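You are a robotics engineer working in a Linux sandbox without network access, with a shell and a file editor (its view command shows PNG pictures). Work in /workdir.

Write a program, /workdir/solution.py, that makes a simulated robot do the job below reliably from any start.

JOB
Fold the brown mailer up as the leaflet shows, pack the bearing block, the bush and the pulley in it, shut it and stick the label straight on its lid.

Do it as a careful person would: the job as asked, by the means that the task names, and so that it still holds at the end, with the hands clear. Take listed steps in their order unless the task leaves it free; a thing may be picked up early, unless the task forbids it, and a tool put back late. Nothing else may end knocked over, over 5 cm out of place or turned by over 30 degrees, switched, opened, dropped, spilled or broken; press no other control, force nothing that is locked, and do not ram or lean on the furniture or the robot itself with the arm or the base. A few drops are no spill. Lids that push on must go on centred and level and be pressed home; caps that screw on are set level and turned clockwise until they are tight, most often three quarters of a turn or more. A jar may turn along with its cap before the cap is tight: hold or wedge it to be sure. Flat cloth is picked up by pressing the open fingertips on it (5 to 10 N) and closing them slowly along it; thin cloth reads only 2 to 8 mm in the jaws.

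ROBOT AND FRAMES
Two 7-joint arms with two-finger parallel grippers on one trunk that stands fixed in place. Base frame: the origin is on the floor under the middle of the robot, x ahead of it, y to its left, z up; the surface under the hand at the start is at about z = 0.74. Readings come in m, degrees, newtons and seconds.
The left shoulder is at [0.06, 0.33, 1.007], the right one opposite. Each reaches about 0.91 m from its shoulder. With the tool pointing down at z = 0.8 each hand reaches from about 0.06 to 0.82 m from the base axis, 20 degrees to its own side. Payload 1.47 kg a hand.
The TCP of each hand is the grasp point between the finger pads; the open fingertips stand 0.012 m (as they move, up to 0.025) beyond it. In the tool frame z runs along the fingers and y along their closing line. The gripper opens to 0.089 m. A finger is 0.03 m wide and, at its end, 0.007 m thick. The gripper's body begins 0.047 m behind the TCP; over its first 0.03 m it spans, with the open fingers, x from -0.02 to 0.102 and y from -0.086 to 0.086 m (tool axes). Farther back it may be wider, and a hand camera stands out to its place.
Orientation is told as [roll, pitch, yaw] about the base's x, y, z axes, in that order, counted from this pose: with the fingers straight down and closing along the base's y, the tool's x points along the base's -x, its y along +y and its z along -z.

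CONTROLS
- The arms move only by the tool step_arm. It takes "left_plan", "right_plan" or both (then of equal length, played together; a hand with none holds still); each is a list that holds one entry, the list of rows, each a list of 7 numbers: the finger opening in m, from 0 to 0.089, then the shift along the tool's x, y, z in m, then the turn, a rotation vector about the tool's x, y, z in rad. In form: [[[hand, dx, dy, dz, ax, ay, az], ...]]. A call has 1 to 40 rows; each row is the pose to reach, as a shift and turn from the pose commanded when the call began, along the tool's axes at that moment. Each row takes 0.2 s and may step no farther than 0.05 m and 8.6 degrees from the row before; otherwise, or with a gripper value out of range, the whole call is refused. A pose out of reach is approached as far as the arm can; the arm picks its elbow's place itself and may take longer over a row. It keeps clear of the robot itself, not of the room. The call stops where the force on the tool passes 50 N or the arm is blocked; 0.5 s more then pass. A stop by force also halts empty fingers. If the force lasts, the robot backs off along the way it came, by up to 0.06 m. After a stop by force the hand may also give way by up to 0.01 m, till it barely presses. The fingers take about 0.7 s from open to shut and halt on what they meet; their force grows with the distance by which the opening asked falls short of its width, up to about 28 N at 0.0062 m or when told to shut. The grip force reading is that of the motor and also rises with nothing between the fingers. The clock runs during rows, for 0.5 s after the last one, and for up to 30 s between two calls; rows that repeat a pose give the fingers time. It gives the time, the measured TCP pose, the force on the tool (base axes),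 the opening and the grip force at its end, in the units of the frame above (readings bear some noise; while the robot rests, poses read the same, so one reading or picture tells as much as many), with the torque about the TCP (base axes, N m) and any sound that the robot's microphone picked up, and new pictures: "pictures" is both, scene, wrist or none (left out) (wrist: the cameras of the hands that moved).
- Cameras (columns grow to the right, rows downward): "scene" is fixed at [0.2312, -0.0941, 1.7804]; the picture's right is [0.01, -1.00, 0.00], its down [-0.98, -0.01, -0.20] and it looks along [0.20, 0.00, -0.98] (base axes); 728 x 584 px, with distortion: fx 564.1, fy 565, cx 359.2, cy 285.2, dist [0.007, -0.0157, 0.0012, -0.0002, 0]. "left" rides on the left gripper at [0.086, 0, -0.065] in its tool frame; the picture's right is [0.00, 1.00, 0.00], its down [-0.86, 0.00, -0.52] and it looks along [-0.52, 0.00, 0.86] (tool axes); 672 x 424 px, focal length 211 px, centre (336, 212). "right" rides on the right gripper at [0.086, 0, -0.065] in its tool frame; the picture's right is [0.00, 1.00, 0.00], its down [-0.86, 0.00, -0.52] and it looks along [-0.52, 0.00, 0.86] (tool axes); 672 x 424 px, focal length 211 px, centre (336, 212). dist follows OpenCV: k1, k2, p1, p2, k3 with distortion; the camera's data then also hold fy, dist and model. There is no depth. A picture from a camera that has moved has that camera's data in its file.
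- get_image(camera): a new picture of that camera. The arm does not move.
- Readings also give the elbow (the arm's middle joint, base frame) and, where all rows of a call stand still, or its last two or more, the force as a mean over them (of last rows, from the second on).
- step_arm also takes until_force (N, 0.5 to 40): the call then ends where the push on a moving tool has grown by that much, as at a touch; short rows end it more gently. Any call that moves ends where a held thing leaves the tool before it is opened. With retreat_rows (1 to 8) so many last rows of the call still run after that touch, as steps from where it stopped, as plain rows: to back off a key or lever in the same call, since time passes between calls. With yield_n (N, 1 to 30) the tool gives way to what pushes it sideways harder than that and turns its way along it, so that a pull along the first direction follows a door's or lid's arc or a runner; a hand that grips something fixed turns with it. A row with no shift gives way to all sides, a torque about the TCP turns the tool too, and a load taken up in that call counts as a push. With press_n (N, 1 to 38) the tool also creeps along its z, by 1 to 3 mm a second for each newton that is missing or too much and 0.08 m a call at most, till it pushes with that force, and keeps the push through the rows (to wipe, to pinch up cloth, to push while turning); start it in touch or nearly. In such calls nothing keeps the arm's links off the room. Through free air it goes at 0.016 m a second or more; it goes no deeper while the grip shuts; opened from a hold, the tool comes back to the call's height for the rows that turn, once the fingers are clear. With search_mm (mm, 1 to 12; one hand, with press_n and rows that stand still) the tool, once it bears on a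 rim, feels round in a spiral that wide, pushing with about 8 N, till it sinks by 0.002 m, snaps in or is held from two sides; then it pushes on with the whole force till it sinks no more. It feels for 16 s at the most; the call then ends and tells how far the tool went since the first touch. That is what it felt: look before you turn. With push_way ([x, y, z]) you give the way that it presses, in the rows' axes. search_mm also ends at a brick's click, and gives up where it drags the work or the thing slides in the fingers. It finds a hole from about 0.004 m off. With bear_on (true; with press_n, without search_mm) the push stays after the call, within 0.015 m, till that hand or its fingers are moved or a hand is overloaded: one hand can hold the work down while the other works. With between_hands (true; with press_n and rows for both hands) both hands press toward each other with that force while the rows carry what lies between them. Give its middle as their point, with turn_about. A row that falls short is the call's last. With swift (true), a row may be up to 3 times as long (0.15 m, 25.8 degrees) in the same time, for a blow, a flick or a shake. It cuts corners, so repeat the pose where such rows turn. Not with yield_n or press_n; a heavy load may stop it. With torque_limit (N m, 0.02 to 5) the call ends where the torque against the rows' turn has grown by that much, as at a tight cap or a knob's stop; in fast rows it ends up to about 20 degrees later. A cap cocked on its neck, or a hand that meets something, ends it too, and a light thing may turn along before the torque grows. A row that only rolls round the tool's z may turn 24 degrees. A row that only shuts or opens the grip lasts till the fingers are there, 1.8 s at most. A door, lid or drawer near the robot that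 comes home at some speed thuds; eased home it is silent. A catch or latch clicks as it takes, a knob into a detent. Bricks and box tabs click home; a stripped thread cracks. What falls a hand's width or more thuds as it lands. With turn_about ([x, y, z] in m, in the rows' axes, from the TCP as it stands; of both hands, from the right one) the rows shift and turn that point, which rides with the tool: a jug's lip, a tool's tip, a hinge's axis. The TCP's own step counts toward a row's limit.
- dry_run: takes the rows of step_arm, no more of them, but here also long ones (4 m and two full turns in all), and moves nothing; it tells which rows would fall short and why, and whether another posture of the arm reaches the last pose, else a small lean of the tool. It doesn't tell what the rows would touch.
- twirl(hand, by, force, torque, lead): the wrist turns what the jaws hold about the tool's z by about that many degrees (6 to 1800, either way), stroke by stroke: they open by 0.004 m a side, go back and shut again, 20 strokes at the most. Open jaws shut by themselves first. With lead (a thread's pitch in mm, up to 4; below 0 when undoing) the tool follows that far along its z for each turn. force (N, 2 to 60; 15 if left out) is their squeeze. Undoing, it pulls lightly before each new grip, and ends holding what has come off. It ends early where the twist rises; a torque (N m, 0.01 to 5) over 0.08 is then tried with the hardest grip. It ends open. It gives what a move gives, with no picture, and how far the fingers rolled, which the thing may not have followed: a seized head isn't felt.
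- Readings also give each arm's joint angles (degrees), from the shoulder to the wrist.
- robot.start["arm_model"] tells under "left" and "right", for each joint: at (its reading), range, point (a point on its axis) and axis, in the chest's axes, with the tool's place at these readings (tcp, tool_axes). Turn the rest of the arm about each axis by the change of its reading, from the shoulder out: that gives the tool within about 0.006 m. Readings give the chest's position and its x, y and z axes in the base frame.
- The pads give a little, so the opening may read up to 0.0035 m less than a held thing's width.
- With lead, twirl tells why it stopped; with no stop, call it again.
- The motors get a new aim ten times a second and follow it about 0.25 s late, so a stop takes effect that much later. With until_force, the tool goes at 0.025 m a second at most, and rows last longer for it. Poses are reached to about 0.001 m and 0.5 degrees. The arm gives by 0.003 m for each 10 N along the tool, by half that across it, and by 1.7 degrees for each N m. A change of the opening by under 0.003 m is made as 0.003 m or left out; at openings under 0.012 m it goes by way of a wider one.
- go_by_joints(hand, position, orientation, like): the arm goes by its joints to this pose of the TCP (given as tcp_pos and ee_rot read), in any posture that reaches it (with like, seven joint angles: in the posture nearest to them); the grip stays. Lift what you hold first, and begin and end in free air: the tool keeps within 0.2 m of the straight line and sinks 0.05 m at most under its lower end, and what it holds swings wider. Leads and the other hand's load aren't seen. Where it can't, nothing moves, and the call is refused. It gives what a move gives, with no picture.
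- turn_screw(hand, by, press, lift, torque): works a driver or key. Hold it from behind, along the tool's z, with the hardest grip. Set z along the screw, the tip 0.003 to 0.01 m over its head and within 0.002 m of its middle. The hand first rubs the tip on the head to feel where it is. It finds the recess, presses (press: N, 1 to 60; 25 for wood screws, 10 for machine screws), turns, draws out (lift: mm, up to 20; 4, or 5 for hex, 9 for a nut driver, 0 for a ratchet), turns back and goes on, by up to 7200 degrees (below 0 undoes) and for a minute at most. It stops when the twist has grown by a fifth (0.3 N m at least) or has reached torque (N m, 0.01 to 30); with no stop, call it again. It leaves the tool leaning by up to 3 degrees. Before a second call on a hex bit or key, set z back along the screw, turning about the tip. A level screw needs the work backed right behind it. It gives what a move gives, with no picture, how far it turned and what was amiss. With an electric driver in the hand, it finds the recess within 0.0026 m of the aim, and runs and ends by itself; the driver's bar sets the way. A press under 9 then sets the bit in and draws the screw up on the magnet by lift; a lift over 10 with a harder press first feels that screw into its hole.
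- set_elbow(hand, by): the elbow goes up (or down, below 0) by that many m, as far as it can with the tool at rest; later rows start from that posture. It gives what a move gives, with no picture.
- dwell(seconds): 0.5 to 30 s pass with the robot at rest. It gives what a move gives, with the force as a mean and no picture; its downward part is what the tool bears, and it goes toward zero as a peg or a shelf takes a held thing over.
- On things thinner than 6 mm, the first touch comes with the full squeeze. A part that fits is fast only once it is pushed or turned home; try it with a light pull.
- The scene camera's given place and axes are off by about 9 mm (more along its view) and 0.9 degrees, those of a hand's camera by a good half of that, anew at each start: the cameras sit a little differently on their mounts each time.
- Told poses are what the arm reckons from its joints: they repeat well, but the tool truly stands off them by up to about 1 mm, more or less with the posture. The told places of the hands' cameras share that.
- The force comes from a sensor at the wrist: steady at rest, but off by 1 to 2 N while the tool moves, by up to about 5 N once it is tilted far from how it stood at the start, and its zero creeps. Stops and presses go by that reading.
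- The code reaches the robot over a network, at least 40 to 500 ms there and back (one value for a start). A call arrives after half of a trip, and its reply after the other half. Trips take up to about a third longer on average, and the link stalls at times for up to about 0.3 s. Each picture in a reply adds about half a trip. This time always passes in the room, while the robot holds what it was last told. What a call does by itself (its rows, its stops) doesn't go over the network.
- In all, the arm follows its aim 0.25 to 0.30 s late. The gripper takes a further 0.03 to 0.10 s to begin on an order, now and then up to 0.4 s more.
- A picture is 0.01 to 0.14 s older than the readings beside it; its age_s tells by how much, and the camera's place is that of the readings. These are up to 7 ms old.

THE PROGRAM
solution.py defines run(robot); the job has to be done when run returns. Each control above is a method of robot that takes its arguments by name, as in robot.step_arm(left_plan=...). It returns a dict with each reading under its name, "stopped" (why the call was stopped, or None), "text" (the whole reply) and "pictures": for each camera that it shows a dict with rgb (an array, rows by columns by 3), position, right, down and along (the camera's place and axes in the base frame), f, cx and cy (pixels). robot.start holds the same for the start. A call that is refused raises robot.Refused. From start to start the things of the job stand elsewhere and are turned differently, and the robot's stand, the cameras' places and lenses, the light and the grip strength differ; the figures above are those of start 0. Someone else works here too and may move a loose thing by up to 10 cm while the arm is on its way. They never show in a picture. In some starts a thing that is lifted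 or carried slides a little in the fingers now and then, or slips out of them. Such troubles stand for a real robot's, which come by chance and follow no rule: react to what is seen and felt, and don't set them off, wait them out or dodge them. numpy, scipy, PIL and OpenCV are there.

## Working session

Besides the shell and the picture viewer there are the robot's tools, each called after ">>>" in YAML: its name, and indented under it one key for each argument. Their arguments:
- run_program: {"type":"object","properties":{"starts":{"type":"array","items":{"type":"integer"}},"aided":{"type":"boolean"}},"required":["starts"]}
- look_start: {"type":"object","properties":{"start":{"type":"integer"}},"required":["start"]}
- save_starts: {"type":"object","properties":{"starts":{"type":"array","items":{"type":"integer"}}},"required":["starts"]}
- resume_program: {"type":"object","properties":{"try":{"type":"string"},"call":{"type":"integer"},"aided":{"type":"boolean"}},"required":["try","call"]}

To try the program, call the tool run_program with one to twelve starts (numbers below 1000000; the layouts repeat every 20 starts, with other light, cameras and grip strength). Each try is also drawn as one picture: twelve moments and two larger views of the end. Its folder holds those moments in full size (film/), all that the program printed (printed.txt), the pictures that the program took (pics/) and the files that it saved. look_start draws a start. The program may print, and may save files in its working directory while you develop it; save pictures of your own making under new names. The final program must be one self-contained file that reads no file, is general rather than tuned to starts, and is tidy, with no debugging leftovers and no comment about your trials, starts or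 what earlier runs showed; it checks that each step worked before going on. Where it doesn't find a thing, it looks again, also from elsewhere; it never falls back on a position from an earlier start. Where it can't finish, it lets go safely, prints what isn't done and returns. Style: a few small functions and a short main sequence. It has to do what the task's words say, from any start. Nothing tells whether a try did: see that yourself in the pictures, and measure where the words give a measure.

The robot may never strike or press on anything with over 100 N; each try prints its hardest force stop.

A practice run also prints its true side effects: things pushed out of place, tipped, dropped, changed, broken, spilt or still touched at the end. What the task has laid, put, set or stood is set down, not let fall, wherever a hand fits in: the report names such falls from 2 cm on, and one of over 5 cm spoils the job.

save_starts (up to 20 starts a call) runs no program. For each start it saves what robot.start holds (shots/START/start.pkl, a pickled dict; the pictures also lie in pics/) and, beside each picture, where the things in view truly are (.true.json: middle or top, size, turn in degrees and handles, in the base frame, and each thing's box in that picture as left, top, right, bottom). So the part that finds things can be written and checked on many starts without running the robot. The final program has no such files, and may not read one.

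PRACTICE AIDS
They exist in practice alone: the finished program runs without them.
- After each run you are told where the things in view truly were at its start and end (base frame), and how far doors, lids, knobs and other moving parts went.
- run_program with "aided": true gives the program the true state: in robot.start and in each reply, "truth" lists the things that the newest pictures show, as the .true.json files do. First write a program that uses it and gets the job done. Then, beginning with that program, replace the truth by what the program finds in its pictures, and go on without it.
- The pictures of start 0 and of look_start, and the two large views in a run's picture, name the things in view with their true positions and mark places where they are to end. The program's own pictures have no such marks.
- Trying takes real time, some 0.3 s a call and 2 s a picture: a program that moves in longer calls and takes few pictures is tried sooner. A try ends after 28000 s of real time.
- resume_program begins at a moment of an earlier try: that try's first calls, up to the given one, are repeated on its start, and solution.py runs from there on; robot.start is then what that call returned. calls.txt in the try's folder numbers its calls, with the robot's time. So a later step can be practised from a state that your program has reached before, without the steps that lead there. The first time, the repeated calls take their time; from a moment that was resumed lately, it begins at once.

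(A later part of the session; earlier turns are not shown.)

>>> run_program:
  starts: [91,92,94,95,96,106,118]

```text
start 91: the program ran to its end; ended at 1196 s after 547 calls; force stops 0; side effects: none; picture: runs/169_start91/film.png
truly, at the start (base frame, m): brown mailer middle [0.422, 0.001, 0.741], turned -145.0 degrees; bearing block middle [0.544, 0.201, 0.748], turned 149.0 degrees; brown mailer inside top [0.424, -0.002, 0.743], turned -145.0 degrees; bush middle [0.281, 0.262, 0.748], turned -123.0 degrees; pulley middle [0.616, 0.336, 0.748], turned -85.0 degrees; label middle [0.469, -0.401, 0.815], turned -66.0 degrees; brown mailer back wall middle [0.471, -0.069, 0.741], turned to -0.0 degrees (shut 90.0, open 0.0); brown mailer lid middle [0.52, -0.137, 0.741], turned to -0.0 degrees (shut 90.0, open 0.0); brown mailer right back ear middle [0.374, -0.136, 0.741], turned to 0.0 degrees (shut 90.0, open 0.0); brown mailer right lid wing middle [0.43, -0.201, 0.741], turned to 0.0 degrees (shut 90.0, open 0.0); brown mailer left front ear middle [0.47, 0.138, 0.741], turned to -0.0 degrees (shut 90.0, open 0.0); brown mailer right outer wall middle [0.316, -0.074, 0.741], turned to -0.0 degrees (shut 90.0, open 0.0); brown mailer tuck flap middle [0.566, -0.203, 0.741], turned to -0.0 degrees (shut 90.0, open 0.0); brown mailer front wall middle [0.373, 0.071, 0.741], turned to 0.0 degrees (shut 90.0, open 0.0); brown mailer right wall top middle [0.287, -0.094, 0.741], turned to 0.0 degrees (shut 90.0, open 0.0); brown mailer left lid wing middle [0.61, -0.074, 0.741], turned to 0.0 degrees (shut 90.0, open 0.0)
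truly, at the end (base frame, m): label middle [0.471, 0.035, 0.804], turned -92.0 degrees; brown mailer right wall top middle [0.473, 0.111, 0.805], turned to 85.8 degrees (shut 90.0, open 0.0); brown mailer left wall top middle [0.465, -0.08, 0.805], turned to 87.8 degrees (shut 90.0, open 0.0); brown mailer right outer wall middle [0.473, 0.114, 0.773], turned to 89.6 degrees (shut 90.0, open 0.0); brown mailer left outer wall middle [0.465, -0.083, 0.773], turned to 89.6 degrees (shut 90.0, open 0.0); brown mailer right lid wing middle [0.472, 0.102, 0.779], turned to 91.7 degrees (shut 90.0, open 0.0); brown mailer left lid wing middle [0.464, -0.071, 0.779], turned to 92.4 degrees (shut 90.0, open 0.0); brown mailer right inner wall middle [0.473, 0.107, 0.774], turned to 93.5 degrees (shut 90.0, open 0.0); brown mailer left inner wall middle [0.465, -0.076, 0.774], turned to 91.5 degrees (shut 90.0, open 0.0); brown mailer lid middle [0.469, 0.015, 0.802], turned to 91.3 degrees (shut 90.0, open 0.0); label feeder middle [0.515, -0.381, 0.777], turned -66.0 degrees; brown mailer front wall middle [0.524, 0.013, 0.773], turned to 89.2 degrees (shut 90.0, open 0.0); brown mailer back wall middle [0.416, 0.018, 0.773], turned to 91.2 degrees (shut 90.0, open 0.0); leaflet middle [0.779, -0.035, 0.873], turned -74.0 degrees
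truly, parts that move: brown mailer back wall turns from 90 (shut) to 0 (open) degrees: -0 at the start, -0 to 142.6 on the way, 91.2 at the end; brown mailer lid turns from 90 (shut) to 0 (open) degrees: -0 at the start, -7 to 91.4 on the way, 91.3 at the end; brown mailer right back ear turns from 90 (shut) to 0 (open) degrees: 0 at the start, -13.6 to 164.1 on the way, 89.5 at the end; brown mailer right lid wing turns from 90 (shut) to 0 (open) degrees: 0 at the start, 0 to 172 on the way, 91.7 at the end; brown mailer left front ear turns from 90 (shut) to 0 (open) degrees: -0 at the start, -8.2 to 163.9 on the way, 89.5 at the end; brown mailer right outer wall turns from 90 (shut) to 0 (open) degrees: -0 at the start, -0 to 90.4 on the way, 89.6 at the end; brown mailer tuck flap turns from 90 (shut) to 0 (open) degrees: -0 at the start, -0 to 117 on the way, 88.3 at the end; brown mailer front wall turns from 90 (shut) to 0 (open) degrees: 0 at the start, 0 to 140.4 on the way, 89.2 at the end
lock a side wall: the side flap slid out from under the fingers
lock a side wall: the tabs did not click
lock a side wall: the side flap slid out from under the fingers
lock a side wall: the tabs did not click
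The mailer is folded, packed, shut and labelled.

start 92: the program ran to its end; ended at 814 s after 422 calls; force stops 0; side effects: none; picture: runs/169_start92/film.png
truly, at the start (base frame, m): brown mailer middle [0.482, -0.031, 0.741], turned -120.0 degrees; bearing block middle [0.622, 0.339, 0.748], turned 115.0 degrees; brown mailer inside top [0.485, -0.033, 0.743], turned -120.0 degrees; bush middle [0.578, 0.217, 0.748], turned 62.0 degrees; pulley middle [0.433, 0.304, 0.748], turned -125.0 degrees; label middle [0.448, -0.394, 0.815], turned -55.0 degrees; brown mailer right outer wall middle [0.417, -0.144, 0.741], turned to -0.0 degrees (shut 90.0, open 0.0); brown mailer right wall top middle [0.4, -0.174, 0.741], turned to 0.0 degrees (shut 90.0, open 0.0); brown mailer right back ear middle [0.496, -0.176, 0.741], turned to 0.0 degrees (shut 90.0, open 0.0); brown mailer right inner wall middle [0.383, -0.204, 0.741], turned to 0.0 degrees (shut 90.0, open 0.0); brown mailer right front ear middle [0.35, -0.092, 0.741], turned to -0.0 degrees (shut 90.0, open 0.0); brown mailer left front ear middle [0.468, 0.114, 0.741], turned to -0.0 degrees (shut 90.0, open 0.0); brown mailer back wall middle [0.556, -0.073, 0.741], turned to -0.0 degrees (shut 90.0, open 0.0); brown mailer right lid wing middle [0.574, -0.211, 0.741], turned to 0.0 degrees (shut 90.0, open 0.0); label feeder middle [0.489, -0.365, 0.777], turned -55.0 degrees; brown mailer front wall middle [0.408, 0.012, 0.741], turned to 0.0 degrees (shut 90.0, open 0.0)
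truly, at the end (base frame, m): label middle [0.469, 0.056, 0.804], turned -86.0 degrees; brown mailer left wall top middle [0.472, -0.059, 0.805], turned to 87.4 degrees (shut 90.0, open 0.0); brown mailer right wall top middle [0.465, 0.131, 0.805], turned to 85.2 degrees (shut 90.0, open 0.0); brown mailer left outer wall middle [0.473, -0.063, 0.773], turned to 89.6 degrees (shut 90.0, open 0.0); brown mailer right outer wall middle [0.465, 0.134, 0.773], turned to 89.6 degrees (shut 90.0, open 0.0); brown mailer left lid wing middle [0.471, -0.051, 0.779], turned to 91.0 degrees (shut 90.0, open 0.0); brown mailer right lid wing middle [0.464, 0.122, 0.779], turned to 91.1 degrees (shut 90.0, open 0.0); brown mailer left inner wall middle [0.472, -0.055, 0.774], turned to 92.0 degrees (shut 90.0, open 0.0); brown mailer right inner wall middle [0.465, 0.127, 0.774], turned to 94.1 degrees (shut 90.0, open 0.0); brown mailer lid middle [0.468, 0.036, 0.802], turned to 91.3 degrees (shut 90.0, open 0.0); label feeder middle [0.489, -0.365, 0.777], turned -55.0 degrees; brown mailer front wall middle [0.523, 0.038, 0.773], turned to 89.2 degrees (shut 90.0, open 0.0); brown mailer back wall middle [0.415, 0.034, 0.773], turned to 91.2 degrees (shut 90.0, open 0.0)
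truly, parts that move: brown mailer right outer wall turns from 90 (shut) to 0 (open) degrees: -0 at the start, -1.1 to 90.3 on the way, 89.6 at the end; brown mailer right wall top turns from 90 (shut) to 0 (open) degrees: 0 at the start, -0.5 to 90.1 on the way, 85.2 at the end; brown mailer right back ear turns from 90 (shut) to 0 (open) degrees: 0 at the start, -17.8 to 164.9 on the way, 89.5 at the end; brown mailer right inner wall turns from 90 (shut) to 0 (open) degrees: 0 at the start, -0.4 to 128.9 on the way, 94.1 at the end; brown mailer right front ear turns from 90 (shut) to 0 (open) degrees: -0 at the start, -0.9 to 162.5 on the way, 89.5 at the end; brown mailer left front ear turns from 90 (shut) to 0 (open) degrees: -0 at the start, -9 to 163.8 on the way, 89.5 at the end; brown mailer back wall turns from 90 (shut) to 0 (open) degrees: -0 at the start, -0 to 144 on the way, 91.2 at the end; brown mailer right lid wing turns from 90 (shut) to 0 (open) degrees: 0 at the start, 0 to 172 on the way, 91.1 at the end
The mailer is folded, packed, shut and labelled.

start 94: the program ran to its end; ended at 904 s after 425 calls; force stops 0; side effects: none; picture: runs/169_start94/film.png
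truly, at the start (base frame, m): brown mailer middle [0.552, 0.094, 0.741], turned -175.0 degrees; bearing block middle [0.454, 0.525, 0.748], turned 24.0 degrees; brown mailer inside top [0.552, 0.09, 0.743], turned -175.0 degrees; bush middle [0.461, 0.366, 0.748], turned -88.0 degrees; pulley middle [0.339, 0.305, 0.748], turned 75.0 degrees; label middle [0.389, -0.309, 0.815], turned -108.0 degrees; brown mailer right lid wing middle [0.455, -0.084, 0.742], turned to 0.0 degrees (shut 90.0, open 0.0); brown mailer right back ear middle [0.44, 0.001, 0.742], turned to 0.0 degrees (shut 90.0, open 0.0); brown mailer lid middle [0.565, -0.075, 0.741], turned to 0.0 degrees (shut 90.0, open 0.0); brown mailer back wall middle [0.559, 0.008, 0.741], turned to -0.0 degrees (shut 90.0, open 0.0); brown mailer right outer wall middle [0.422, 0.084, 0.741], turned to -0.0 degrees (shut 90.0, open 0.0); brown mailer right wall top middle [0.388, 0.081, 0.741], turned to -0.0 degrees (shut 90.0, open 0.0); brown mailer tuck flap middle [0.572, -0.155, 0.741], turned to -0.0 degrees (shut 90.0, open 0.0); brown mailer right inner wall middle [0.353, 0.078, 0.741], turned to 0.0 degrees (shut 90.0, open 0.0); brown mailer left lid wing middle [0.675, -0.067, 0.741], turned to 0.0 degrees (shut 90.0, open 0.0); brown mailer right front ear middle [0.427, 0.168, 0.742], turned to 0.0 degrees (shut 90.0, open 0.0)
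truly, at the end (base frame, m): label middle [0.47, 0.088, 0.804], turned -88.0 degrees; brown mailer left wall top middle [0.476, -0.025, 0.805], turned to 86.8 degrees (shut 90.0, open 0.0); brown mailer right wall top middle [0.468, 0.165, 0.805], turned to 86.0 degrees (shut 90.0, open 0.0); brown mailer left outer wall middle [0.476, -0.029, 0.773], turned to 89.6 degrees (shut 90.0, open 0.0); brown mailer right outer wall middle [0.468, 0.168, 0.773], turned to 89.6 degrees (shut 90.0, open 0.0); brown mailer left lid wing middle [0.474, -0.016, 0.779], turned to 92.0 degrees (shut 90.0, open 0.0); brown mailer right lid wing middle [0.467, 0.156, 0.779], turned to 91.7 degrees (shut 90.0, open 0.0); brown mailer left inner wall middle [0.475, -0.022, 0.774], turned to 92.6 degrees (shut 90.0, open 0.0); brown mailer right inner wall middle [0.468, 0.161, 0.774], turned to 93.3 degrees (shut 90.0, open 0.0); brown mailer lid middle [0.471, 0.07, 0.802], turned to 91.3 degrees (shut 90.0, open 0.0); label feeder middle [0.437, -0.325, 0.777], turned -108.0 degrees; brown mailer front wall middle [0.526, 0.072, 0.773], turned to 89.2 degrees (shut 90.0, open 0.0); brown mailer back wall middle [0.418, 0.068, 0.773], turned to 91.2 degrees (shut 90.0, open 0.0); leaflet middle [0.879, -0.007, 0.873], turned -91.0 degrees
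truly, parts that move: brown mailer right lid wing turns from 90 (shut) to 0 (open) degrees: 0 at the start, 0 to 172 on the way, 91.7 at the end; brown mailer right back ear turns from 90 (shut) to 0 (open) degrees: 0 at the start, -16.8 to 165.6 on the way, 89.5 at the end; brown mailer lid turns from 90 (shut) to 0 (open) degrees: 0 at the start, -7.7 to 91.4 on the way, 91.3 at the end; brown mailer back wall turns from 90 (shut) to 0 (open) degrees: -0 at the start, -0 to 143.6 on the way, 91.2 at the end; brown mailer right outer wall turns from 90 (shut) to 0 (open) degrees: -0 at the start, -0 to 90.4 on the way, 89.6 at the end; brown mailer right wall top turns from 90 (shut) to 0 (open) degrees: -0 at the start, -1 to 92.3 on the way, 86 at the end; brown mailer tuck flap turns from 90 (shut) to 0 (open) degrees: -0 at the start, -0 to 117.5 on the way, 88.2 at the end; brown mailer right inner wall turns from 90 (shut) to 0 (open) degrees: 0 at the start, -0.1 to 132 on the way, 93.3 at the end
The mailer is folded, packed, shut and labelled.

start 95: the program ran to its end; ended at 901 s after 421 calls; force stops 0; side effects: none; picture: runs/169_start95/film.png
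truly, at the start (base frame, m): brown mailer middle [0.573, 0.14, 0.741], turned -176.0 degrees; bearing block middle [0.442, 0.298, 0.748], turned 139.0 degrees; brown mailer inside top [0.573, 0.136, 0.743], turned -176.0 degrees; bush middle [0.389, 0.485, 0.748], turned -39.0 degrees; pulley middle [0.536, 0.415, 0.748], turned -47.0 degrees; label middle [0.417, -0.259, 0.815], turned -124.0 degrees; brown mailer right back ear middle [0.461, 0.048, 0.741], turned to 0.0 degrees (shut 90.0, open 0.0); brown mailer right lid wing middle [0.475, -0.037, 0.741], turned to 0.0 degrees (shut 90.0, open 0.0); brown mailer right outer wall middle [0.443, 0.131, 0.741], turned to -0.0 degrees (shut 90.0, open 0.0); brown mailer back wall middle [0.579, 0.055, 0.741], turned to -0.0 degrees (shut 90.0, open 0.0); brown mailer right wall top middle [0.408, 0.128, 0.741], turned to 0.0 degrees (shut 90.0, open 0.0); brown mailer lid middle [0.585, -0.029, 0.741], turned to -0.0 degrees (shut 90.0, open 0.0); brown mailer right inner wall middle [0.374, 0.126, 0.741], turned to 0.0 degrees (shut 90.0, open 0.0); brown mailer tuck flap middle [0.591, -0.109, 0.741], turned to -0.0 degrees (shut 90.0, open 0.0); brown mailer right front ear middle [0.448, 0.216, 0.741], turned to -0.0 degrees (shut 90.0, open 0.0); brown mailer front wall middle [0.567, 0.225, 0.741], turned to 0.0 degrees (shut 90.0, open 0.0)
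truly, at the end (base frame, m): label middle [0.468, 0.142, 0.804], turned -87.0 degrees; brown mailer left wall top middle [0.472, 0.029, 0.805], turned to 86.4 degrees (shut 90.0, open 0.0); brown mailer right wall top middle [0.465, 0.22, 0.805], turned to 86.3 degrees (shut 90.0, open 0.0); brown mailer left outer wall middle [0.472, 0.026, 0.773], turned to 89.6 degrees (shut 90.0, open 0.0); brown mailer right outer wall middle [0.465, 0.223, 0.773], turned to 89.6 degrees (shut 90.0, open 0.0); brown mailer left lid wing middle [0.471, 0.038, 0.779], turned to 91.7 degrees (shut 90.0, open 0.0); brown mailer right lid wing middle [0.464, 0.211, 0.779], turned to 91.4 degrees (shut 90.0, open 0.0); brown mailer left inner wall middle [0.472, 0.033, 0.774], turned to 93.0 degrees (shut 90.0, open 0.0); brown mailer right inner wall middle [0.465, 0.216, 0.774], turned to 93.1 degrees (shut 90.0, open 0.0); brown mailer lid middle [0.468, 0.124, 0.802], turned to 91.3 degrees (shut 90.0, open 0.0); brown mailer front wall middle [0.523, 0.126, 0.773], turned to 89.2 degrees (shut 90.0, open 0.0); brown mailer back wall middle [0.415, 0.122, 0.773], turned to 91.2 degrees (shut 90.0, open 0.0); label feeder middle [0.458, -0.287, 0.777], turned -124.0 degrees; leaflet middle [0.905, 0.23, 0.873], turned -89.0 degrees
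truly, parts that move: brown mailer right back ear turns from 90 (shut) to 0 (open) degrees: 0 at the start, -14.9 to 163.8 on the way, 89.5 at the end; brown mailer right lid wing turns from 90 (shut) to 0 (open) degrees: 0 at the start, 0 to 172 on the way, 91.4 at the end; brown mailer right outer wall turns from 90 (shut) to 0 (open) degrees: -0 at the start, -0 to 90.4 on the way, 89.6 at the end; brown mailer back wall turns from 90 (shut) to 0 (open) degrees: -0 at the start, -0 to 143.2 on the way, 91.2 at the end; brown mailer right wall top turns from 90 (shut) to 0 (open) degrees: 0 at the start, -0.4 to 90.8 on the way, 86.3 at the end; brown mailer lid turns from 90 (shut) to 0 (open) degrees: -0 at the start, -7.2 to 91.4 on the way, 91.3 at the end; brown mailer right inner wall turns from 90 (shut) to 0 (open) degrees: 0 at the start, -0.4 to 130.5 on the way, 93.1 at the end; brown mailer tuck flap turns from 90 (shut) to 0 (open) degrees: -0 at the start, -0 to 115.9 on the way, 88.3 at the end
The mailer is folded, packed, shut and labelled.

start 96: the program ran to its end; ended at 843 s after 412 calls; force stops 0; side effects: none; picture: runs/169_start96/film.png
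truly, at the start (base frame, m): brown mailer middle [0.513, 0.027, 0.741], turned 136.0 degrees; bearing block middle [0.321, 0.324, 0.748], turned 22.0 degrees; brown mailer inside top [0.51, 0.024, 0.743], turned 136.0 degrees; bush middle [0.435, 0.433, 0.748], turned 132.0 degrees; pulley middle [0.582, 0.345, 0.748], turned -136.0 degrees; label middle [0.416, -0.36, 0.815], turned -90.0 degrees; brown mailer back wall middle [0.454, -0.035, 0.741], turned to -0.0 degrees (shut 90.0, open 0.0); brown mailer left back ear middle [0.54, -0.116, 0.741], turned to 0.0 degrees (shut 90.0, open 0.0); brown mailer lid middle [0.396, -0.095, 0.741], turned to -0.0 degrees (shut 90.0, open 0.0); brown mailer left lid wing middle [0.475, -0.171, 0.741], turned to 0.0 degrees (shut 90.0, open 0.0); brown mailer left outer wall middle [0.607, -0.063, 0.741], turned to -0.0 degrees (shut 90.0, open 0.0); brown mailer right front ear middle [0.486, 0.17, 0.741], turned to -0.0 degrees (shut 90.0, open 0.0); brown mailer right inner wall middle [0.369, 0.165, 0.741], turned to 0.0 degrees (shut 90.0, open 0.0); brown mailer left wall top middle [0.632, -0.087, 0.741], turned to 0.0 degrees (shut 90.0, open 0.0); brown mailer right wall top middle [0.394, 0.141, 0.741], turned to 0.0 degrees (shut 90.0, open 0.0); brown mailer right back ear middle [0.369, 0.049, 0.741], turned to 0.0 degrees (shut 90.0, open 0.0)
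truly, at the end (base frame, m): label middle [0.47, 0.034, 0.804], turned -90.0 degrees; brown mailer left wall top middle [0.469, -0.08, 0.804], turned to 91.1 degrees (shut 90.0, open 0.0); brown mailer right wall top middle [0.469, 0.11, 0.805], turned to 86.7 degrees (shut 90.0, open 0.0); brown mailer left outer wall middle [0.469, -0.083, 0.773], turned to 89.6 degrees (shut 90.0, open 0.0); brown mailer right outer wall middle [0.469, 0.114, 0.773], turned to 89.6 degrees (shut 90.0, open 0.0); brown mailer left lid wing middle [0.468, -0.072, 0.779], turned to 90.7 degrees (shut 90.0, open 0.0); brown mailer right lid wing middle [0.468, 0.102, 0.779], turned to 91.3 degrees (shut 90.0, open 0.0); brown mailer left inner wall middle [0.469, -0.076, 0.773], turned to 88.3 degrees (shut 90.0, open 0.0); brown mailer right inner wall middle [0.469, 0.107, 0.774], turned to 92.7 degrees (shut 90.0, open 0.0); label feeder middle [0.466, -0.36, 0.777], turned -90.0 degrees; brown mailer lid middle [0.469, 0.015, 0.802], turned to 91.4 degrees (shut 90.0, open 0.0); brown mailer front wall middle [0.524, 0.015, 0.773], turned to 89.3 degrees (shut 90.0, open 0.0); brown mailer back wall middle [0.416, 0.015, 0.773], turned to 91.1 degrees (shut 90.0, open 0.0); leaflet middle [0.824, 0.0, 0.873], turned -90.0 degrees
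truly, parts that move: brown mailer back wall turns from 90 (shut) to 0 (open) degrees: -0 at the start, -0 to 144.5 on the way, 91.1 at the end; brown mailer left back ear turns from 90 (shut) to 0 (open) degrees: 0 at the start, -19.1 to 163.3 on the way, 89.5 at the end; brown mailer lid turns from 90 (shut) to 0 (open) degrees: -0 at the start, -5.6 to 91.4 on the way, 91.4 at the end; brown mailer left lid wing turns from 90 (shut) to 0 (open) degrees: 0 at the start, -9.8 to 172 on the way, 90.7 at the end; brown mailer left outer wall turns from 90 (shut) to 0 (open) degrees: -0 at the start, -0.1 to 90 on the way, 89.6 at the end; brown mailer right front ear turns from 90 (shut) to 0 (open) degrees: -0 at the start, -1.1 to 165.1 on the way, 89.5 at the end; brown mailer right inner wall turns from 90 (shut) to 0 (open) degrees: 0 at the start, 0 to 130 on the way, 92.7 at the end; brown mailer left wall top turns from 90 (shut) to 0 (open) degrees: 0 at the start, -0.6 to 98.1 on the way, 91.1 at the end
The mailer is folded, packed, shut and labelled.

start 106: the program ran to its end; ended at 836 s after 426 calls; force stops 0; side effects: none; picture: runs/169_start106/film.png
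truly, at the start (base frame, m): brown mailer middle [0.453, 0.035, 0.741], turned -140.0 degrees; bearing block middle [0.381, 0.26, 0.748], turned -55.0 degrees; brown mailer inside top [0.455, 0.032, 0.743], turned -140.0 degrees; bush middle [0.471, 0.285, 0.748], turned -31.0 degrees; pulley middle [0.623, 0.231, 0.748], turned 140.0 degrees; label middle [0.443, -0.448, 0.815], turned -106.0 degrees; brown mailer right lid wing middle [0.476, -0.166, 0.741], turned to 0.0 degrees (shut 90.0, open 0.0); brown mailer right back ear middle [0.415, -0.105, 0.741], turned to 0.0 degrees (shut 90.0, open 0.0); brown mailer left front ear middle [0.491, 0.176, 0.741], turned to -0.0 degrees (shut 90.0, open 0.0); brown mailer right outer wall middle [0.352, -0.048, 0.741], turned to -0.0 degrees (shut 90.0, open 0.0); brown mailer right wall top middle [0.325, -0.07, 0.741], turned to 0.0 degrees (shut 90.0, open 0.0); brown mailer lid middle [0.561, -0.096, 0.741], turned to -0.0 degrees (shut 90.0, open 0.0); brown mailer right inner wall middle [0.299, -0.092, 0.741], turned to 0.0 degrees (shut 90.0, open 0.0); brown mailer back wall middle [0.507, -0.031, 0.741], turned to -0.0 degrees (shut 90.0, open 0.0); brown mailer tuck flap middle [0.612, -0.158, 0.741], turned to -0.0 degrees (shut 90.0, open 0.0); brown mailer front wall middle [0.398, 0.101, 0.741], turned to 0.0 degrees (shut 90.0, open 0.0)
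truly, at the end (base frame, m): label middle [0.468, 0.01, 0.804], turned -91.0 degrees; brown mailer right wall top middle [0.468, 0.085, 0.805], turned to 86.4 degrees (shut 90.0, open 0.0); brown mailer left wall top middle [0.465, -0.106, 0.805], turned to 87.7 degrees (shut 90.0, open 0.0); brown mailer right outer wall middle [0.468, 0.088, 0.773], turned to 89.6 degrees (shut 90.0, open 0.0); brown mailer left outer wall middle [0.465, -0.109, 0.773], turned to 89.6 degrees (shut 90.0, open 0.0); brown mailer right lid wing middle [0.467, 0.076, 0.779], turned to 91.0 degrees (shut 90.0, open 0.0); brown mailer right inner wall middle [0.468, 0.081, 0.774], turned to 93.0 degrees (shut 90.0, open 0.0); brown mailer left lid wing middle [0.464, -0.097, 0.779], turned to 91.0 degrees (shut 90.0, open 0.0); brown mailer left inner wall middle [0.466, -0.102, 0.774], turned to 91.6 degrees (shut 90.0, open 0.0); brown mailer lid middle [0.467, -0.01, 0.802], turned to 91.3 degrees (shut 90.0, open 0.0); brown mailer front wall middle [0.521, -0.011, 0.773], turned to 89.2 degrees (shut 90.0, open 0.0); brown mailer back wall middle [0.414, -0.01, 0.773], turned to 91.2 degrees (shut 90.0, open 0.0); label feeder middle [0.491, -0.462, 0.777], turned -106.0 degrees; leaflet middle [0.873, 0.079, 0.873], turned -93.0 degrees
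truly, parts that move: brown mailer right lid wing turns from 90 (shut) to 0 (open) degrees: 0 at the start, 0 to 172 on the way, 91 at the end; brown mailer right back ear turns from 90 (shut) to 0 (open) degrees: 0 at the start, -18 to 162.3 on the way, 89.5 at the end; brown mailer left front ear turns from 90 (shut) to 0 (open) degrees: -0 at the start, -6.7 to 161.8 on the way, 89.5 at the end; brown mailer right outer wall turns from 90 (shut) to 0 (open) degrees: -0 at the start, -0 to 90.4 on the way, 89.6 at the end; brown mailer right wall top turns from 90 (shut) to 0 (open) degrees: 0 at the start, -0.2 to 88.2 on the way, 86.4 at the end; brown mailer lid turns from 90 (shut) to 0 (open) degrees: -0 at the start, -5.6 to 91.4 on the way, 91.3 at the end; brown mailer right inner wall turns from 90 (shut) to 0 (open) degrees: 0 at the start, 0 to 129.4 on the way, 93 at the end; brown mailer back wall turns from 90 (shut) to 0 (open) degrees: -0 at the start, -0 to 144.1 on the way, 91.2 at the end
The mailer is folded, packed, shut and labelled.

start 118: the program ran to its end; ended at 917 s after 437 calls; force stops 0; side effects: none; picture: runs/169_start118/film.png
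truly, at the start (base frame, m): brown mailer middle [0.49, -0.035, 0.741], turned -7.0 degrees; bearing block middle [0.387, 0.312, 0.748], turned -57.0 degrees; brown mailer inside top [0.49, -0.031, 0.743], turned -7.0 degrees; bush middle [0.37, 0.204, 0.748], turned 98.0 degrees; pulley middle [0.563, 0.298, 0.748], turned 87.0 degrees; label middle [0.507, -0.349, 0.815], turned -120.0 degrees; brown mailer front wall middle [0.479, -0.12, 0.741], turned to 0.0 degrees (shut 90.0, open 0.0); brown mailer left front ear middle [0.362, -0.104, 0.741], turned to -0.0 degrees (shut 90.0, open 0.0); brown mailer left outer wall middle [0.361, -0.019, 0.741], turned to -0.0 degrees (shut 90.0, open 0.0); brown mailer right front ear middle [0.597, -0.133, 0.741], turned to -0.0 degrees (shut 90.0, open 0.0); brown mailer left wall top middle [0.326, -0.015, 0.741], turned to -0.0 degrees (shut 90.0, open 0.0); brown mailer left lid wing middle [0.401, 0.147, 0.741], turned to 0.0 degrees (shut 90.0, open 0.0); brown mailer tuck flap middle [0.52, 0.213, 0.741], turned to -0.0 degrees (shut 90.0, open 0.0); brown mailer back wall middle [0.5, 0.05, 0.741], turned to -0.0 degrees (shut 90.0, open 0.0); brown mailer left inner wall middle [0.292, -0.011, 0.741], turned to -0.0 degrees (shut 90.0, open 0.0); brown mailer right outer wall middle [0.619, -0.051, 0.741], turned to -0.0 degrees (shut 90.0, open 0.0)
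truly, at the end (base frame, m): label middle [0.472, 0.056, 0.804], turned -88.0 degrees; brown mailer right wall top middle [0.469, 0.132, 0.805], turned to 87.9 degrees (shut 90.0, open 0.0); brown mailer left wall top middle [0.473, -0.058, 0.805], turned to 85.4 degrees (shut 90.0, open 0.0); brown mailer right outer wall middle [0.469, 0.135, 0.773], turned to 89.6 degrees (shut 90.0, open 0.0); brown mailer left outer wall middle [0.473, -0.062, 0.773], turned to 89.6 degrees (shut 90.0, open 0.0); brown mailer right lid wing middle [0.468, 0.123, 0.779], turned to 91.5 degrees (shut 90.0, open 0.0); brown mailer left lid wing middle [0.472, -0.05, 0.779], turned to 91.6 degrees (shut 90.0, open 0.0); brown mailer right inner wall middle [0.469, 0.128, 0.774], turned to 91.4 degrees (shut 90.0, open 0.0); brown mailer left inner wall middle [0.473, -0.055, 0.774], turned to 93.9 degrees (shut 90.0, open 0.0); brown mailer lid middle [0.471, 0.037, 0.802], turned to 91.3 degrees (shut 90.0, open 0.0); brown mailer front wall middle [0.526, 0.038, 0.773], turned to 89.2 degrees (shut 90.0, open 0.0); brown mailer back wall middle [0.418, 0.036, 0.773], turned to 91.2 degrees (shut 90.0, open 0.0); label feeder middle [0.55, -0.374, 0.777], turned -120.0 degrees; leaflet middle [0.894, -0.067, 0.873], turned -92.0 degrees
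truly, parts that move: brown mailer front wall turns from 90 (shut) to 0 (open) degrees: 0 at the start, 0 to 140.5 on the way, 89.2 at the end; brown mailer left front ear turns from 90 (shut) to 0 (open) degrees: -0 at the start, -8.5 to 163.1 on the way, 89.5 at the end; brown mailer left outer wall turns from 90 (shut) to 0 (open) degrees: -0 at the start, -0.1 to 90.4 on the way, 89.6 at the end; brown mailer right front ear turns from 90 (shut) to 0 (open) degrees: -0 at the start, -1.1 to 163.1 on the way, 89.5 at the end; brown mailer left wall top turns from 90 (shut) to 0 (open) degrees: -0 at the start, -0.7 to 91.7 on the way, 85.4 at the end; brown mailer left lid wing turns from 90 (shut) to 0 (open) degrees: 0 at the start, -8.1 to 172 on the way, 91.6 at the end; brown mailer tuck flap turns from 90 (shut) to 0 (open) degrees: -0 at the start, -0 to 117.2 on the way, 88.3 at the end; brown mailer back wall turns from 90 (shut) to 0 (open) degrees: -0 at the start, -0 to 142.8 on the way, 91.2 at the end
The mailer is folded, packed, shut and labelled.
```

View /workdir/runs/169_start91/film.png

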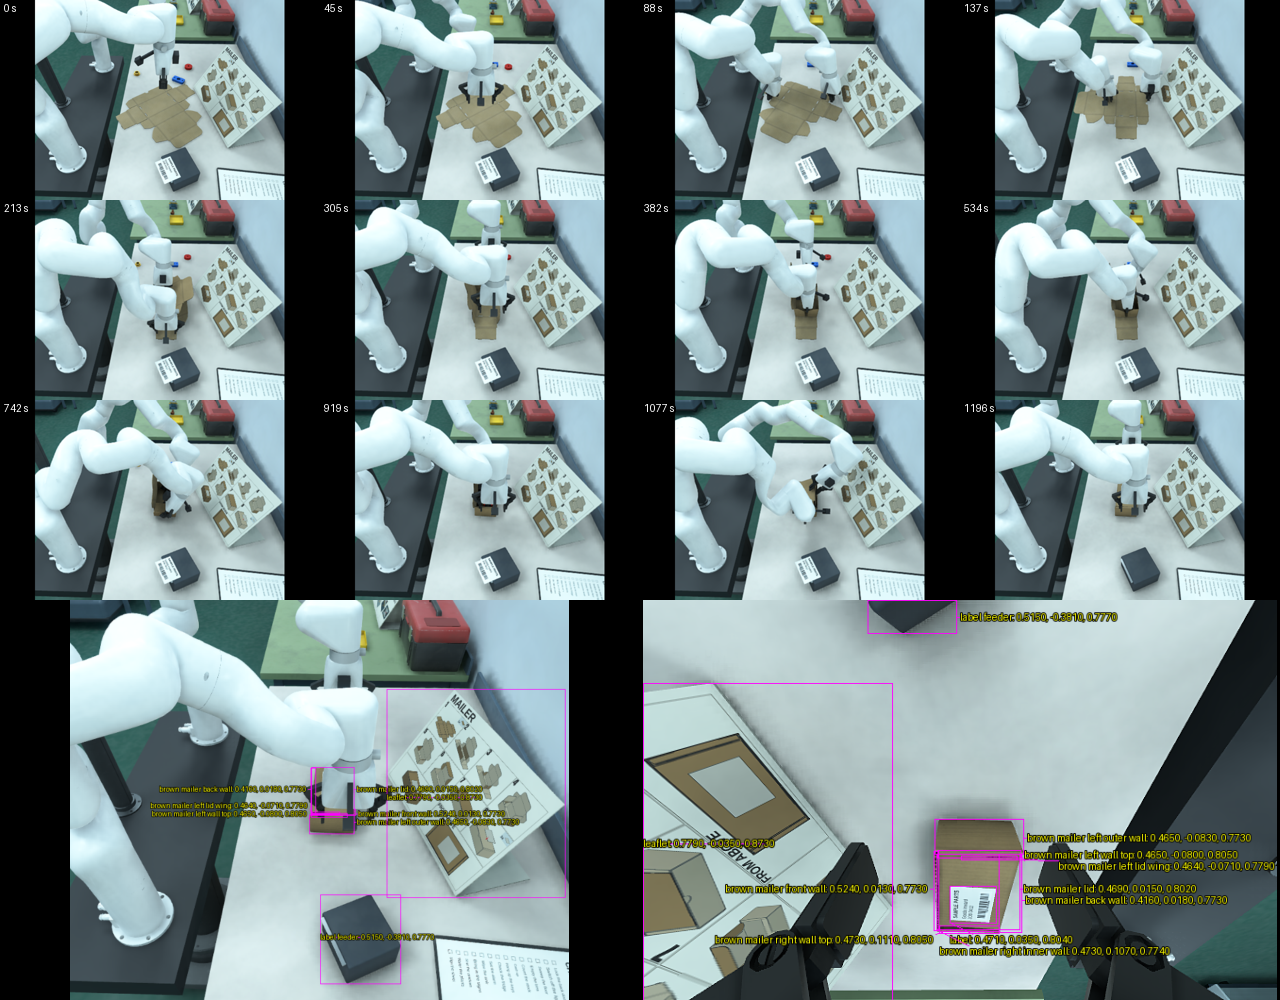

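```bash
cd /workdir; cat src/e_fold.py; ls runs/169_start91/pics | head -400 | tr '\n' ' '; cat mont.py
```

```text
# ---------------------------------------------------------------- standing the front and back walls and their ears

def hold(hand, box, x, y, turn, lean, opening, force, brace=(0, 0), worked=()):
    """Press the card down at a place, braced against the other hand's push."""
    narrow = min(opening, 44)  # to land on a blank that has rocked over onto its lid
    hand.go(*[box.stance(hand, x, y - aside, z, turn, lean, gap) for aside, z, gap in ((25, 110, narrow), (0, 12, narrow), (0, 12, opening))], rest=2)
    hand.tare()
    hand.go(box.stance(hand, x, y, 2.5, turn, lean, opening), step=6)
    hand.bear(box.direction(hand, *brace) + vec(0, 0, force), max(2, force / 2 - 10))
    confirm(box, hand.rig.other(hand), worked=worked, by=12)


def lever(hand, box, stance, outward, force, angle, follow=1.0, step=49):
    """Lift a flap by the friction of the fingertips on its edge; stance(lift, out, up) follows that edge."""
    def push(lift):
        return force * (heading(lift)[0] * box.direction(hand, *outward) + vec(0, 0, heading(lift)[1]))

    hand.go(stance(0, 7, 90), stance(0, 7, 10), rest=2)
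    hand.tare()
    for depth in range(5):  # feel for the table
        hand.go(stance(0, 7, -depth), step=6, rest=2)
        if hand.force()[2] > 1.5:
            break
    hand.go(stance(0, 0, -depth), step=2.5)
    hand.bear(push(0) + vec(0, 0, 1.8), 0.12 * force + 0.4)
    offset = hand.stance[:3] - stance(0, 0, 0)[:3] + hand.give(push(0))
    hand.go(*[stance(lift, 0, 0) + np.r_[offset - hand.give(push(follow * lift)), 0, 0, 0, 0]
              for lift in (2, 5.5, *np.linspace(0, angle, int(angle / 10.5) + 2)[1:])], step=step)
    hand.go(stance(angle, 4, 4), stance(angle, 18, 10))


def pry(hand, box, crease, force, angle):
    """Lift the front edge of the blank about a crease, so that the crease keeps a first bend."""
    def stance(lift, out, up):
        reach, z = (117 + crease) * heading(lift)
        return box.stance(hand, 32, crease - reach - 7 - out, z + up - 1.8, OUTWARD)

    hand.go(box.stance(hand, 120, -130, 130, OUTWARD))
    lever(hand, box, stance, (0, -1), force, angle)
    hand.go(box.stance(hand, 150, -110, 190, OUTWARD), hover(hand, box), rest=2)


def swing(length, angle):
    """Fingertip place (outward from the crease, height) that holds a wall at an angle."""
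    cos, sin = heading(angle)
    if angle <= 90:
        return length * cos + 1.5 * sin + 13, max(2.0, length * sin - np.interp(angle, (45, 80), (30, 15)))
    proud = 1.5 + max(0.0, 6 * sin + 9 * cos)
    return (length - 15) * cos + proud * sin + 7, 1.5 + (length - 15) * sin - proud * cos


def sweep(hand, box, way, start, touch):
    """Swing the front (way -1) or back wall (way 1) as far over as it goes, and hold it there till the crease has set.

    touch(angle) tells at which x and how far from the crease the fingertips push.
    """
    def stance(angle, out=0.0, up=0.0):
        x, length = touch(angle)
        reach, z = swing(length, angle)
        return box.stance(hand, x, way * (54 + reach + out), z + up, OUTWARD, (12, 0))

    def arc(first, last):
        return [stance(angle) for angle in np.linspace(first, last, int(abs(last - first) / 9) + 2)]

    hand.go(box.stance(hand, 210, way * (54 + swing(touch(start)[1], start)[0]), 150, OUTWARD),
            stance(start, 15, 70), stance(start, 15, 12), (stance(start, 8), 10), *arc(start, 126), *arc(126, 140), (stance(153), 5), step=30)
    hand.rig.order(hand.rig.robot.dwell, seconds=20)
    hand.go(*arc(144, 72), stance(72, 15), stance(72, 15, 40), box.stance(hand, 220, way * 90, 170, OUTWARD), step=35)


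def fold_ear(hand, box, way):
    """Swing the ear of the front (way -1) or back wall (way 1) right round to that wall, on the hand's own side."""
    def stance(x, y, z=9):
        return box.stance(hand, x, way * y, z, AHEAD, (50, 0))

    hand.go(stance(190, 82, 90), stance(164, 90, 20), (stance(134, 90), 20),
            *[(stance(x, y), 15) for x, y in ((132, 62), (125, 46), (113, 33), (98, 23), (80, 20), (66, 25), (62, 31))], rest=2)
    hand.go(stance(66, 24), stance(90, 20), stance(120, 20, 30), stance(170, 20, 90), step=25)


def start_creases(worker, holder, box):
    if box[BACK] < 8:
        hold(holder, box, -15, 90, OUTWARD, (8, 6), 16, 28, (0, 3))
        pry(worker, box, 54, 8, 72)
        box.bent([BACK], 20)
        holder.back_off()
    hold(holder, box, -28, 30, OUTWARD, (8, 5), 10, 28, (0, 7), [BACK])
    if box[BACK] < 8:
        raise Trouble('the back wall kept no bend')
    if box[FRONT] < 15:
        pry(worker, box, -54, 14, 68)
        box.bent([FRONT], 30)


def stand_walls(rig, box):
    def stand(hand, flap, way, held_at, touch):
        def work():  # spread fingers keep the blank from turning, but their tips curl in under a harder push
            hold(rig.other(hand), box, held_at, 0, OUTWARD, (8, 0), 80, 18, worked=[flap])
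            sweep(hand, box, way, max(box[flap] - 10, 14), touch)
            box.bent([flap], 82)

        insist(rig, box, f'stand the {flap[0]}', work, [flap], lambda: box[flap] >= 72)

    insist(rig, box, 'start the creases', lambda: start_creases(rig.left, rig.right, box), [BACK, FRONT],
           lambda: box[BACK] >= 12 and box[FRONT] >= 15, tries=8)
    farther = rig.right if box.origin[1] > 30 else rig.left
    stand(farther, BACK, 1, 187, lambda angle: [np.interp(angle, (126, 140), ends) for ends in ((110, 30), (158, 63))])
    stand(rig.left, FRONT, -1, 172, lambda angle: (-68, 63))


def fold_ears(rig, box, hand):
    ears = {1: ('back ear', hand.side), -1: ('front ear', hand.side)}

    def work():
        hold(rig.other(hand), box, 35, -6, AHEAD, (8, 0), 20, 30)
        for way, ear in ears.items():
            fold_ear(hand, box, way)
            box.bent([ear], 88)

    insist(rig, box, 'fold the ears in', work, ears.values(), lambda: min(box[ear] for ear in ears.values()) >= 60)


# ---------------------------------------------------------------- rolling the side walls in

def lift_flap(hand, box):
    """Bend the end of the side flap up, so that a finger fits under it."""
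    def stance(lift, out, up):
        reach, z = 64.3 * heading(lift)
        return box.padded(hand, 166 + reach + out, z + up + 0.6, 24, 10, 1)

    hand.go(box.stance(hand, 240, 0, 120, AHEAD, opening=24))
    lever(hand, box, stance, (1, 0), 8, 54, 0.6, 12)
    hand.go(stance(0, 30, 60))


def roll_side(hand, box):
    """Raise the side flap from below, roll its end over the ears and take it between the fingers."""
    def outer(x, z, opening=36, lean=20):
        return box.padded(hand, x, z, opening, lean, 1)

    def rising(angle):
        return outer(*(vec(98.3, 1.5) + np.interp(angle, (2, 10, 30, 45, 55, 85), (125, 121, 113, 109, 109, 100)) * heading(angle)))

    def over(angle, opening, lean):
        return outer(*(vec(96.5, 71.3) + 36 * heading(angle)), opening, lean)

    def inner(x, z, opening, lean=0):
        return box.padded(hand, x, z, opening, lean, -1)

    hand.go(outer(240, 70), outer(236, 6), rest=1)
    hand.go((rising(2), 5), *[(rising(angle), 10) for angle in (10, 20, 30, 45)],
            *[(rising(angle), 14) for angle in (55, 65, 75, 85, 95, 106)], rest=2)
    hand.go(over(150, 36, 25), over(175, 36, 30), over(175, 0, 30), outer(62, 75, 0, 0), inner(60, 75.5, 58, -3), step=10, rest=3)
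    if hand.go(inner(50, 55, 58), inner(60, 37, 42.5), step=10, rest=2, until_force=12):
        raise Trouble('the side flap slid out from under the fingers')


def raise_side(hand, box):
    """Push a half-rolled side flap upright again and take it between the fingers."""
    def outer(angle, opening=75, lean=45, radius=45):
        return box.padded(hand, *(vec(101, 1.5) + radius * heading(angle)), opening, lean, 1)

    hand.go(outer(45, radius=170), outer(14, radius=125), outer(18, radius=95), rest=1)
    hand.go(*[outer(angle) for angle in (40, 55, 70, 80, 90)], outer(90, 58, 25), outer(90, 51, 0),
            box.padded(hand, 102.5, 37, 42.5, 0, 1), step=10, rest=2)


def draw_walls(hand, box):
    """Pull the front and back walls upright, so that their ears fit under a side wall's top.

    The fingers press on the tips of the ears on the hand's own side, and close as these go down.
    """
    def stance(z, opening, lean, force=0):
        return hand.pushing(box.centred(hand, 98, 1, z, OUTWARD, (0, lean), opening), force)

    hand.go(stance(130, 46, -10), stance(90, 46, -8), rest=2)
    confirm(box, hand.rig.other(hand))
    hand.go(stance(90, 46, -8), stance(70, 46, -3), rest=2)
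    hand.tare()
    for way in ((61, 46, -3, 3), (59, 39, -4, 6), (57, 32, -5, 9), (55, 25, -6, 12), (52, 18, -7, 17)):
        hand.go(stance(*way), rest=2)
    if hand.force()[2] < 8:
        raise Trouble('the fingers lost the ears')
    hand.back_off()
    hand.go(box.stance(hand, 110, -20, 120, AHEAD, opening=20))


def astride(hand, box, inner, outer, z, force=0, y=26):
    """The stance with a finger on either side of a side wall, leaning away from the lid."""
    return hand.pushing(box.stance(hand, (inner + outer) / 2, y, z, AHEAD, (0, -32), outer - inner), force)


def squeeze(hand, box, *ways, step=6):
    hand.go(*[astride(hand, box, *way) for way in ways], step=step, rest=2)


def flatten_side(hand, box):
    """Press the top of the side wall down over the ears."""
    squeeze(hand, box, (64, 101, 30, 0, 16), (70, 101, 19), (78, 101, 18))
    squeeze(hand, box, (78, 101, 13, 15), (68, 105, 10, 20), (66, 105, 9, 22))
    squeeze(hand, box, (67, 103, 14), (72, 101, 18))


def seat_side(hand, box):
    """Press the inner wall home until its tabs click. They meet their slots only within a millimetre, so several gaps are tried."""
    for gap in (9, 10, 8, 9.5, 11, 7):
        pinch = 95 - gap / 2, 95 + gap / 2
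        squeeze(hand, box, (84, 104, 19))
        squeeze(hand, box, (*pinch, 16))
        squeeze(hand, box, (*pinch, 12, 8), (*pinch, 10, 22), step=1.5)
        if hand.force()[2] < 12:
            raise Trouble('the side wall is not between the fingers')
        if hand.rig.clicks < 2:
            squeeze(hand, box, (88, 102, 10, 20), (88, 102, 12, 8), (*pinch, 10, 24), step=1.5)
        if hand.rig.clicks >= 2:
            return squeeze(hand, box, (88, 102, 9, 24))
    raise Trouble('the tabs did not click')


def hold_wall(hand, box):
    """Hold the mailer down by its finished side wall."""
    hand.go(box.stance(hand, 150, -10, 130, AHEAD, opening=45),
            *[astride(hand, box, *way) for way in ((70, 115, 90), (78, 108, 24), (80, 108, 15), (92, 98.5, 15))], rest=1)
    hand.go(astride(hand, box, 92, 98.5, 10, 15), step=6, rest=2)
    confirm(box, hand.rig.other(hand))


def close_side(rig, box, hand, first):
    holder = rig.other(hand)
    flaps, ears = side_flaps(hand.side), [('front ear', hand.side), ('back ear', hand.side)]

    def work():
        if first:
            draw_walls(holder, box)
            hold(holder, box, 35, -6, AHEAD, (8, 0), 20, 30)
        else:
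            hold_wall(holder, box)
        outer, ridge, inner = box.pose[places(flaps)]
        if outer > 15:
            raise_side(hand, box)
        else:
            if outer + ridge + inner < 25:
                lift_flap(hand, box)
            box.bent(flaps, 50)
            roll_side(hand, box)
        try:
            flatten_side(hand, box)
            seat_side(hand, box)
        finally:  # a wall that is not locked would spring open and wedge between the fingers
            hand.go(np.r_[hand.measured()[:6], 40] + vec(0, 0, 8, 0, 0, 0, 0), hand.shifted(z=TABLE + 45 - hand.stance[2], opening=89), step=8)
        box.bent(flaps + ears + [FRONT, BACK], 90)

    rig.clicks = 0
    insist(rig, box, 'lock a side wall', work, flaps[:1] + [FRONT, BACK] * first, lambda: rig.clicks >= 2 and box[flaps[0]] > 80)
    box.locked(flaps + ears + [FRONT, BACK] * (not first))


def fold(rig, box):
    stand_walls(rig, box)
    for hand in rig.hands:
        fold_ears(rig, box, hand)
    close_side(rig, box, rig.left, first=True)
    close_side(rig, box, rig.right, first=False)
000_left.json 000_left.png 000_right.json 000_right.png 000_scene.json 000_scene.png 003_left.json 003_left.png 004_right.json 004_right.png 006_left.json 006_left.png 007_right.json 007_right.png 010_left.json 010_left.png 023_left.json 023_left.png 037_left.json 037_left.png 051_left.json 051_left.png 052_right.json 052_right.png 055_left.json 055_left.png 056_right.json 056_right.png 062_left.json 062_left.png 063_right.json 063_right.png 066_left.json 066_left.png 067_right.json 067_right.png 072_left.json 072_left.png 073_right.json 073_right.png 079_left.json 079_left.png 096_left.json 096_left.png 111_left.json 111_left.png 112_right.json 112_right.png 117_left.json 117_left.png 127_left.json 127_left.png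 128_right.json 128_right.png 134_left.json 134_left.png 143_left.json 143_left.png 144_right.json 144_right.png 150_left.json 150_left.png 160_left.json 160_left.png 161_right.json 161_right.png 167_right.json 167_right.png 178_left.json 178_left.png 179_right.json 179_right.png 181_left.json 181_left.png 195_left.json 195_left.png 219_left.json 219_left.png 220_right.json 220_right.png 222_left.json 222_left.png 236_left.json 236_left.png 275_left.json 275_left.png 276_right.json 276_right.png 278_left.json 278_left.png 292_left.json 292_left.png 312_left.json 312_left.png 313_right.json 313_right.png 316_right.json 316_right.png 338_left.json 338_left.png 339_right.json 339_right.png 342_right.json 342_right.png 378_left.json 378_left.png 379_right.json 379_right.png 383_right.json 383_right.png 402_left.json 402_left.png 403_right.json 403_right.png 406_left.json 406_left.png 413_right.json 413_right.png 419_left.json 419_left.png 420_right.json 420_right.png 422_left.json 422_left.png 423_right.json 423_right.png 426_left.json 426_left.png 434_right.json 434_right.png 443_left.json 443_left.png 444_right.json 444_right.png 446_left.json 446_left.png 447_right.json 447_right.png 450_left.json 450_left.png 457_right.json 457_right.png 464_left.json 464_left.png 465_right.json 465_right.png 467_left.json 467_left.png 468_right.json 468_right.png 470_left.json 470_left.png 471_right.json 471_right.png 473_left.json 473_left.png 474_right.json 474_right.png 476_left.json 476_left.png 477_right.json 477_right.png 480_right.json 480_right.png 487_left.json 487_left.png 488_right.json 488_right.png 490_right.json 490_right.png 494_right.json 494_right.png 500_left.json 500_left.png 501_right.json 501_right.png 503_right.json 503_right.png 508_left.json 508_left.png 514_left.json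 514_left.png 515_right.json 515_right.png 517_left.json 517_left.png 521_left.json 521_left.png 532_left.json 532_left.png 533_right.json 533_right.png 535_right.json 535_right.png 537_right.json 537_right.png 545_left.json 545_left.png 546_left.json 546_left.png 558_left.json 558_left.png 559_right.json 559_right.png 560_left.json 560_left.png 561_right.json 561_right.png 562_left.json 562_left.png 563_right.json 563_right.png 565_right.json 565_right.png 599_left.json 599_left.png 600_right.json 600_right.png 601_left.json 601_left.png 602_right.json 602_right.png import sys,glob
from PIL import Image
# usage: mont.py cols scale files...
cols=int(sys.argv[1]); sc=float(sys.argv[2]); ims=[]
for f in sys.argv[3:]:
    box=None
    if ':' in f: f,b=f.split(':'); box=tuple(map(int,b.split(',')))
    for ff in sorted(glob.glob(f)):
        im=Image.open(ff).convert('RGB')
        if box: im=im.crop(box)
        ims.append(im.resize((int(im.width*sc),int(im.height*sc)),Image.LANCZOS))
w=max(i.width for i in ims); h=max(i.height for i in ims)
W=Image.new('RGB',(w*cols,h*((len(ims)+cols-1)//cols)))
for i,im in enumerate(ims): W.paste(im,((i%cols)*w,(i//cols)*h))
W.save('/workdir/pics/a.png'); print(W.size,len(ims))
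```

```bash
cd /workdir; cat t31.py | head -30; head -3 runs/169_start91/calls.txt | cut -c1-300; sed -n 165,205p runs/169_start91/calls.txt | cut -c1-200; python3 mont.py 3 0.65 runs/169_start91/pics/{219_left,220_right,275_left,276_right,338_left,339_right}.png
```

```text
import sys,glob,re
d=sys.argv[1]; a,b=float(sys.argv[2]),float(sys.argv[3])
print(' '.join('%s@%s%s'%(l.split()[0],l.split()[1],{'step_arm':'','get_image':'G','dwell':'D','go_by_joints':'J'}[l.split()[3]]) for l in open(d+'/calls.txt') if a<=float(l.split()[1])<=b))
1 8.0 s step_arm
2 8.2 s get_image
3 8.4 s get_image
165 372.8 s step_arm
166 374.2 s step_arm
167 375.5 s step_arm
168 376.8 s step_arm
169 378.1 s step_arm
170 379.4 s step_arm
171 381.8 s step_arm
172 382.9 s step_arm
173 383.8 s step_arm
174 385.5 s step_arm
175 391.8 s step_arm
176 396.3 s step_arm
177 398.0 s step_arm
178 399.4 s step_arm
179 401.1 s step_arm
180 404.4 s step_arm
181 405.9 s step_arm
182 407.2 s go_by_joints
183 409.0 s step_arm
184 409.1 s get_image
185 409.4 s get_image
186 412.4 s step_arm
187 412.6 s get_image
188 414.8 s step_arm
189 416.1 s step_arm
190 417.4 s step_arm
191 419.3 s step_arm
192 421.2 s step_arm
193 423.0 s step_arm
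194 424.3 s step_arm
195 427.4 s step_arm
196 429.7 s step_arm
197 430.9 s step_arm
198 433.7 s step_arm
199 435.2 s step_arm
200 435.4 s get_image
201 440.2 s step_arm
202 445.5 s step_arm
203 449.4 s step_arm
204 451.6 s step_arm
205 454.0 s step_arm
(1308, 550) 6
```

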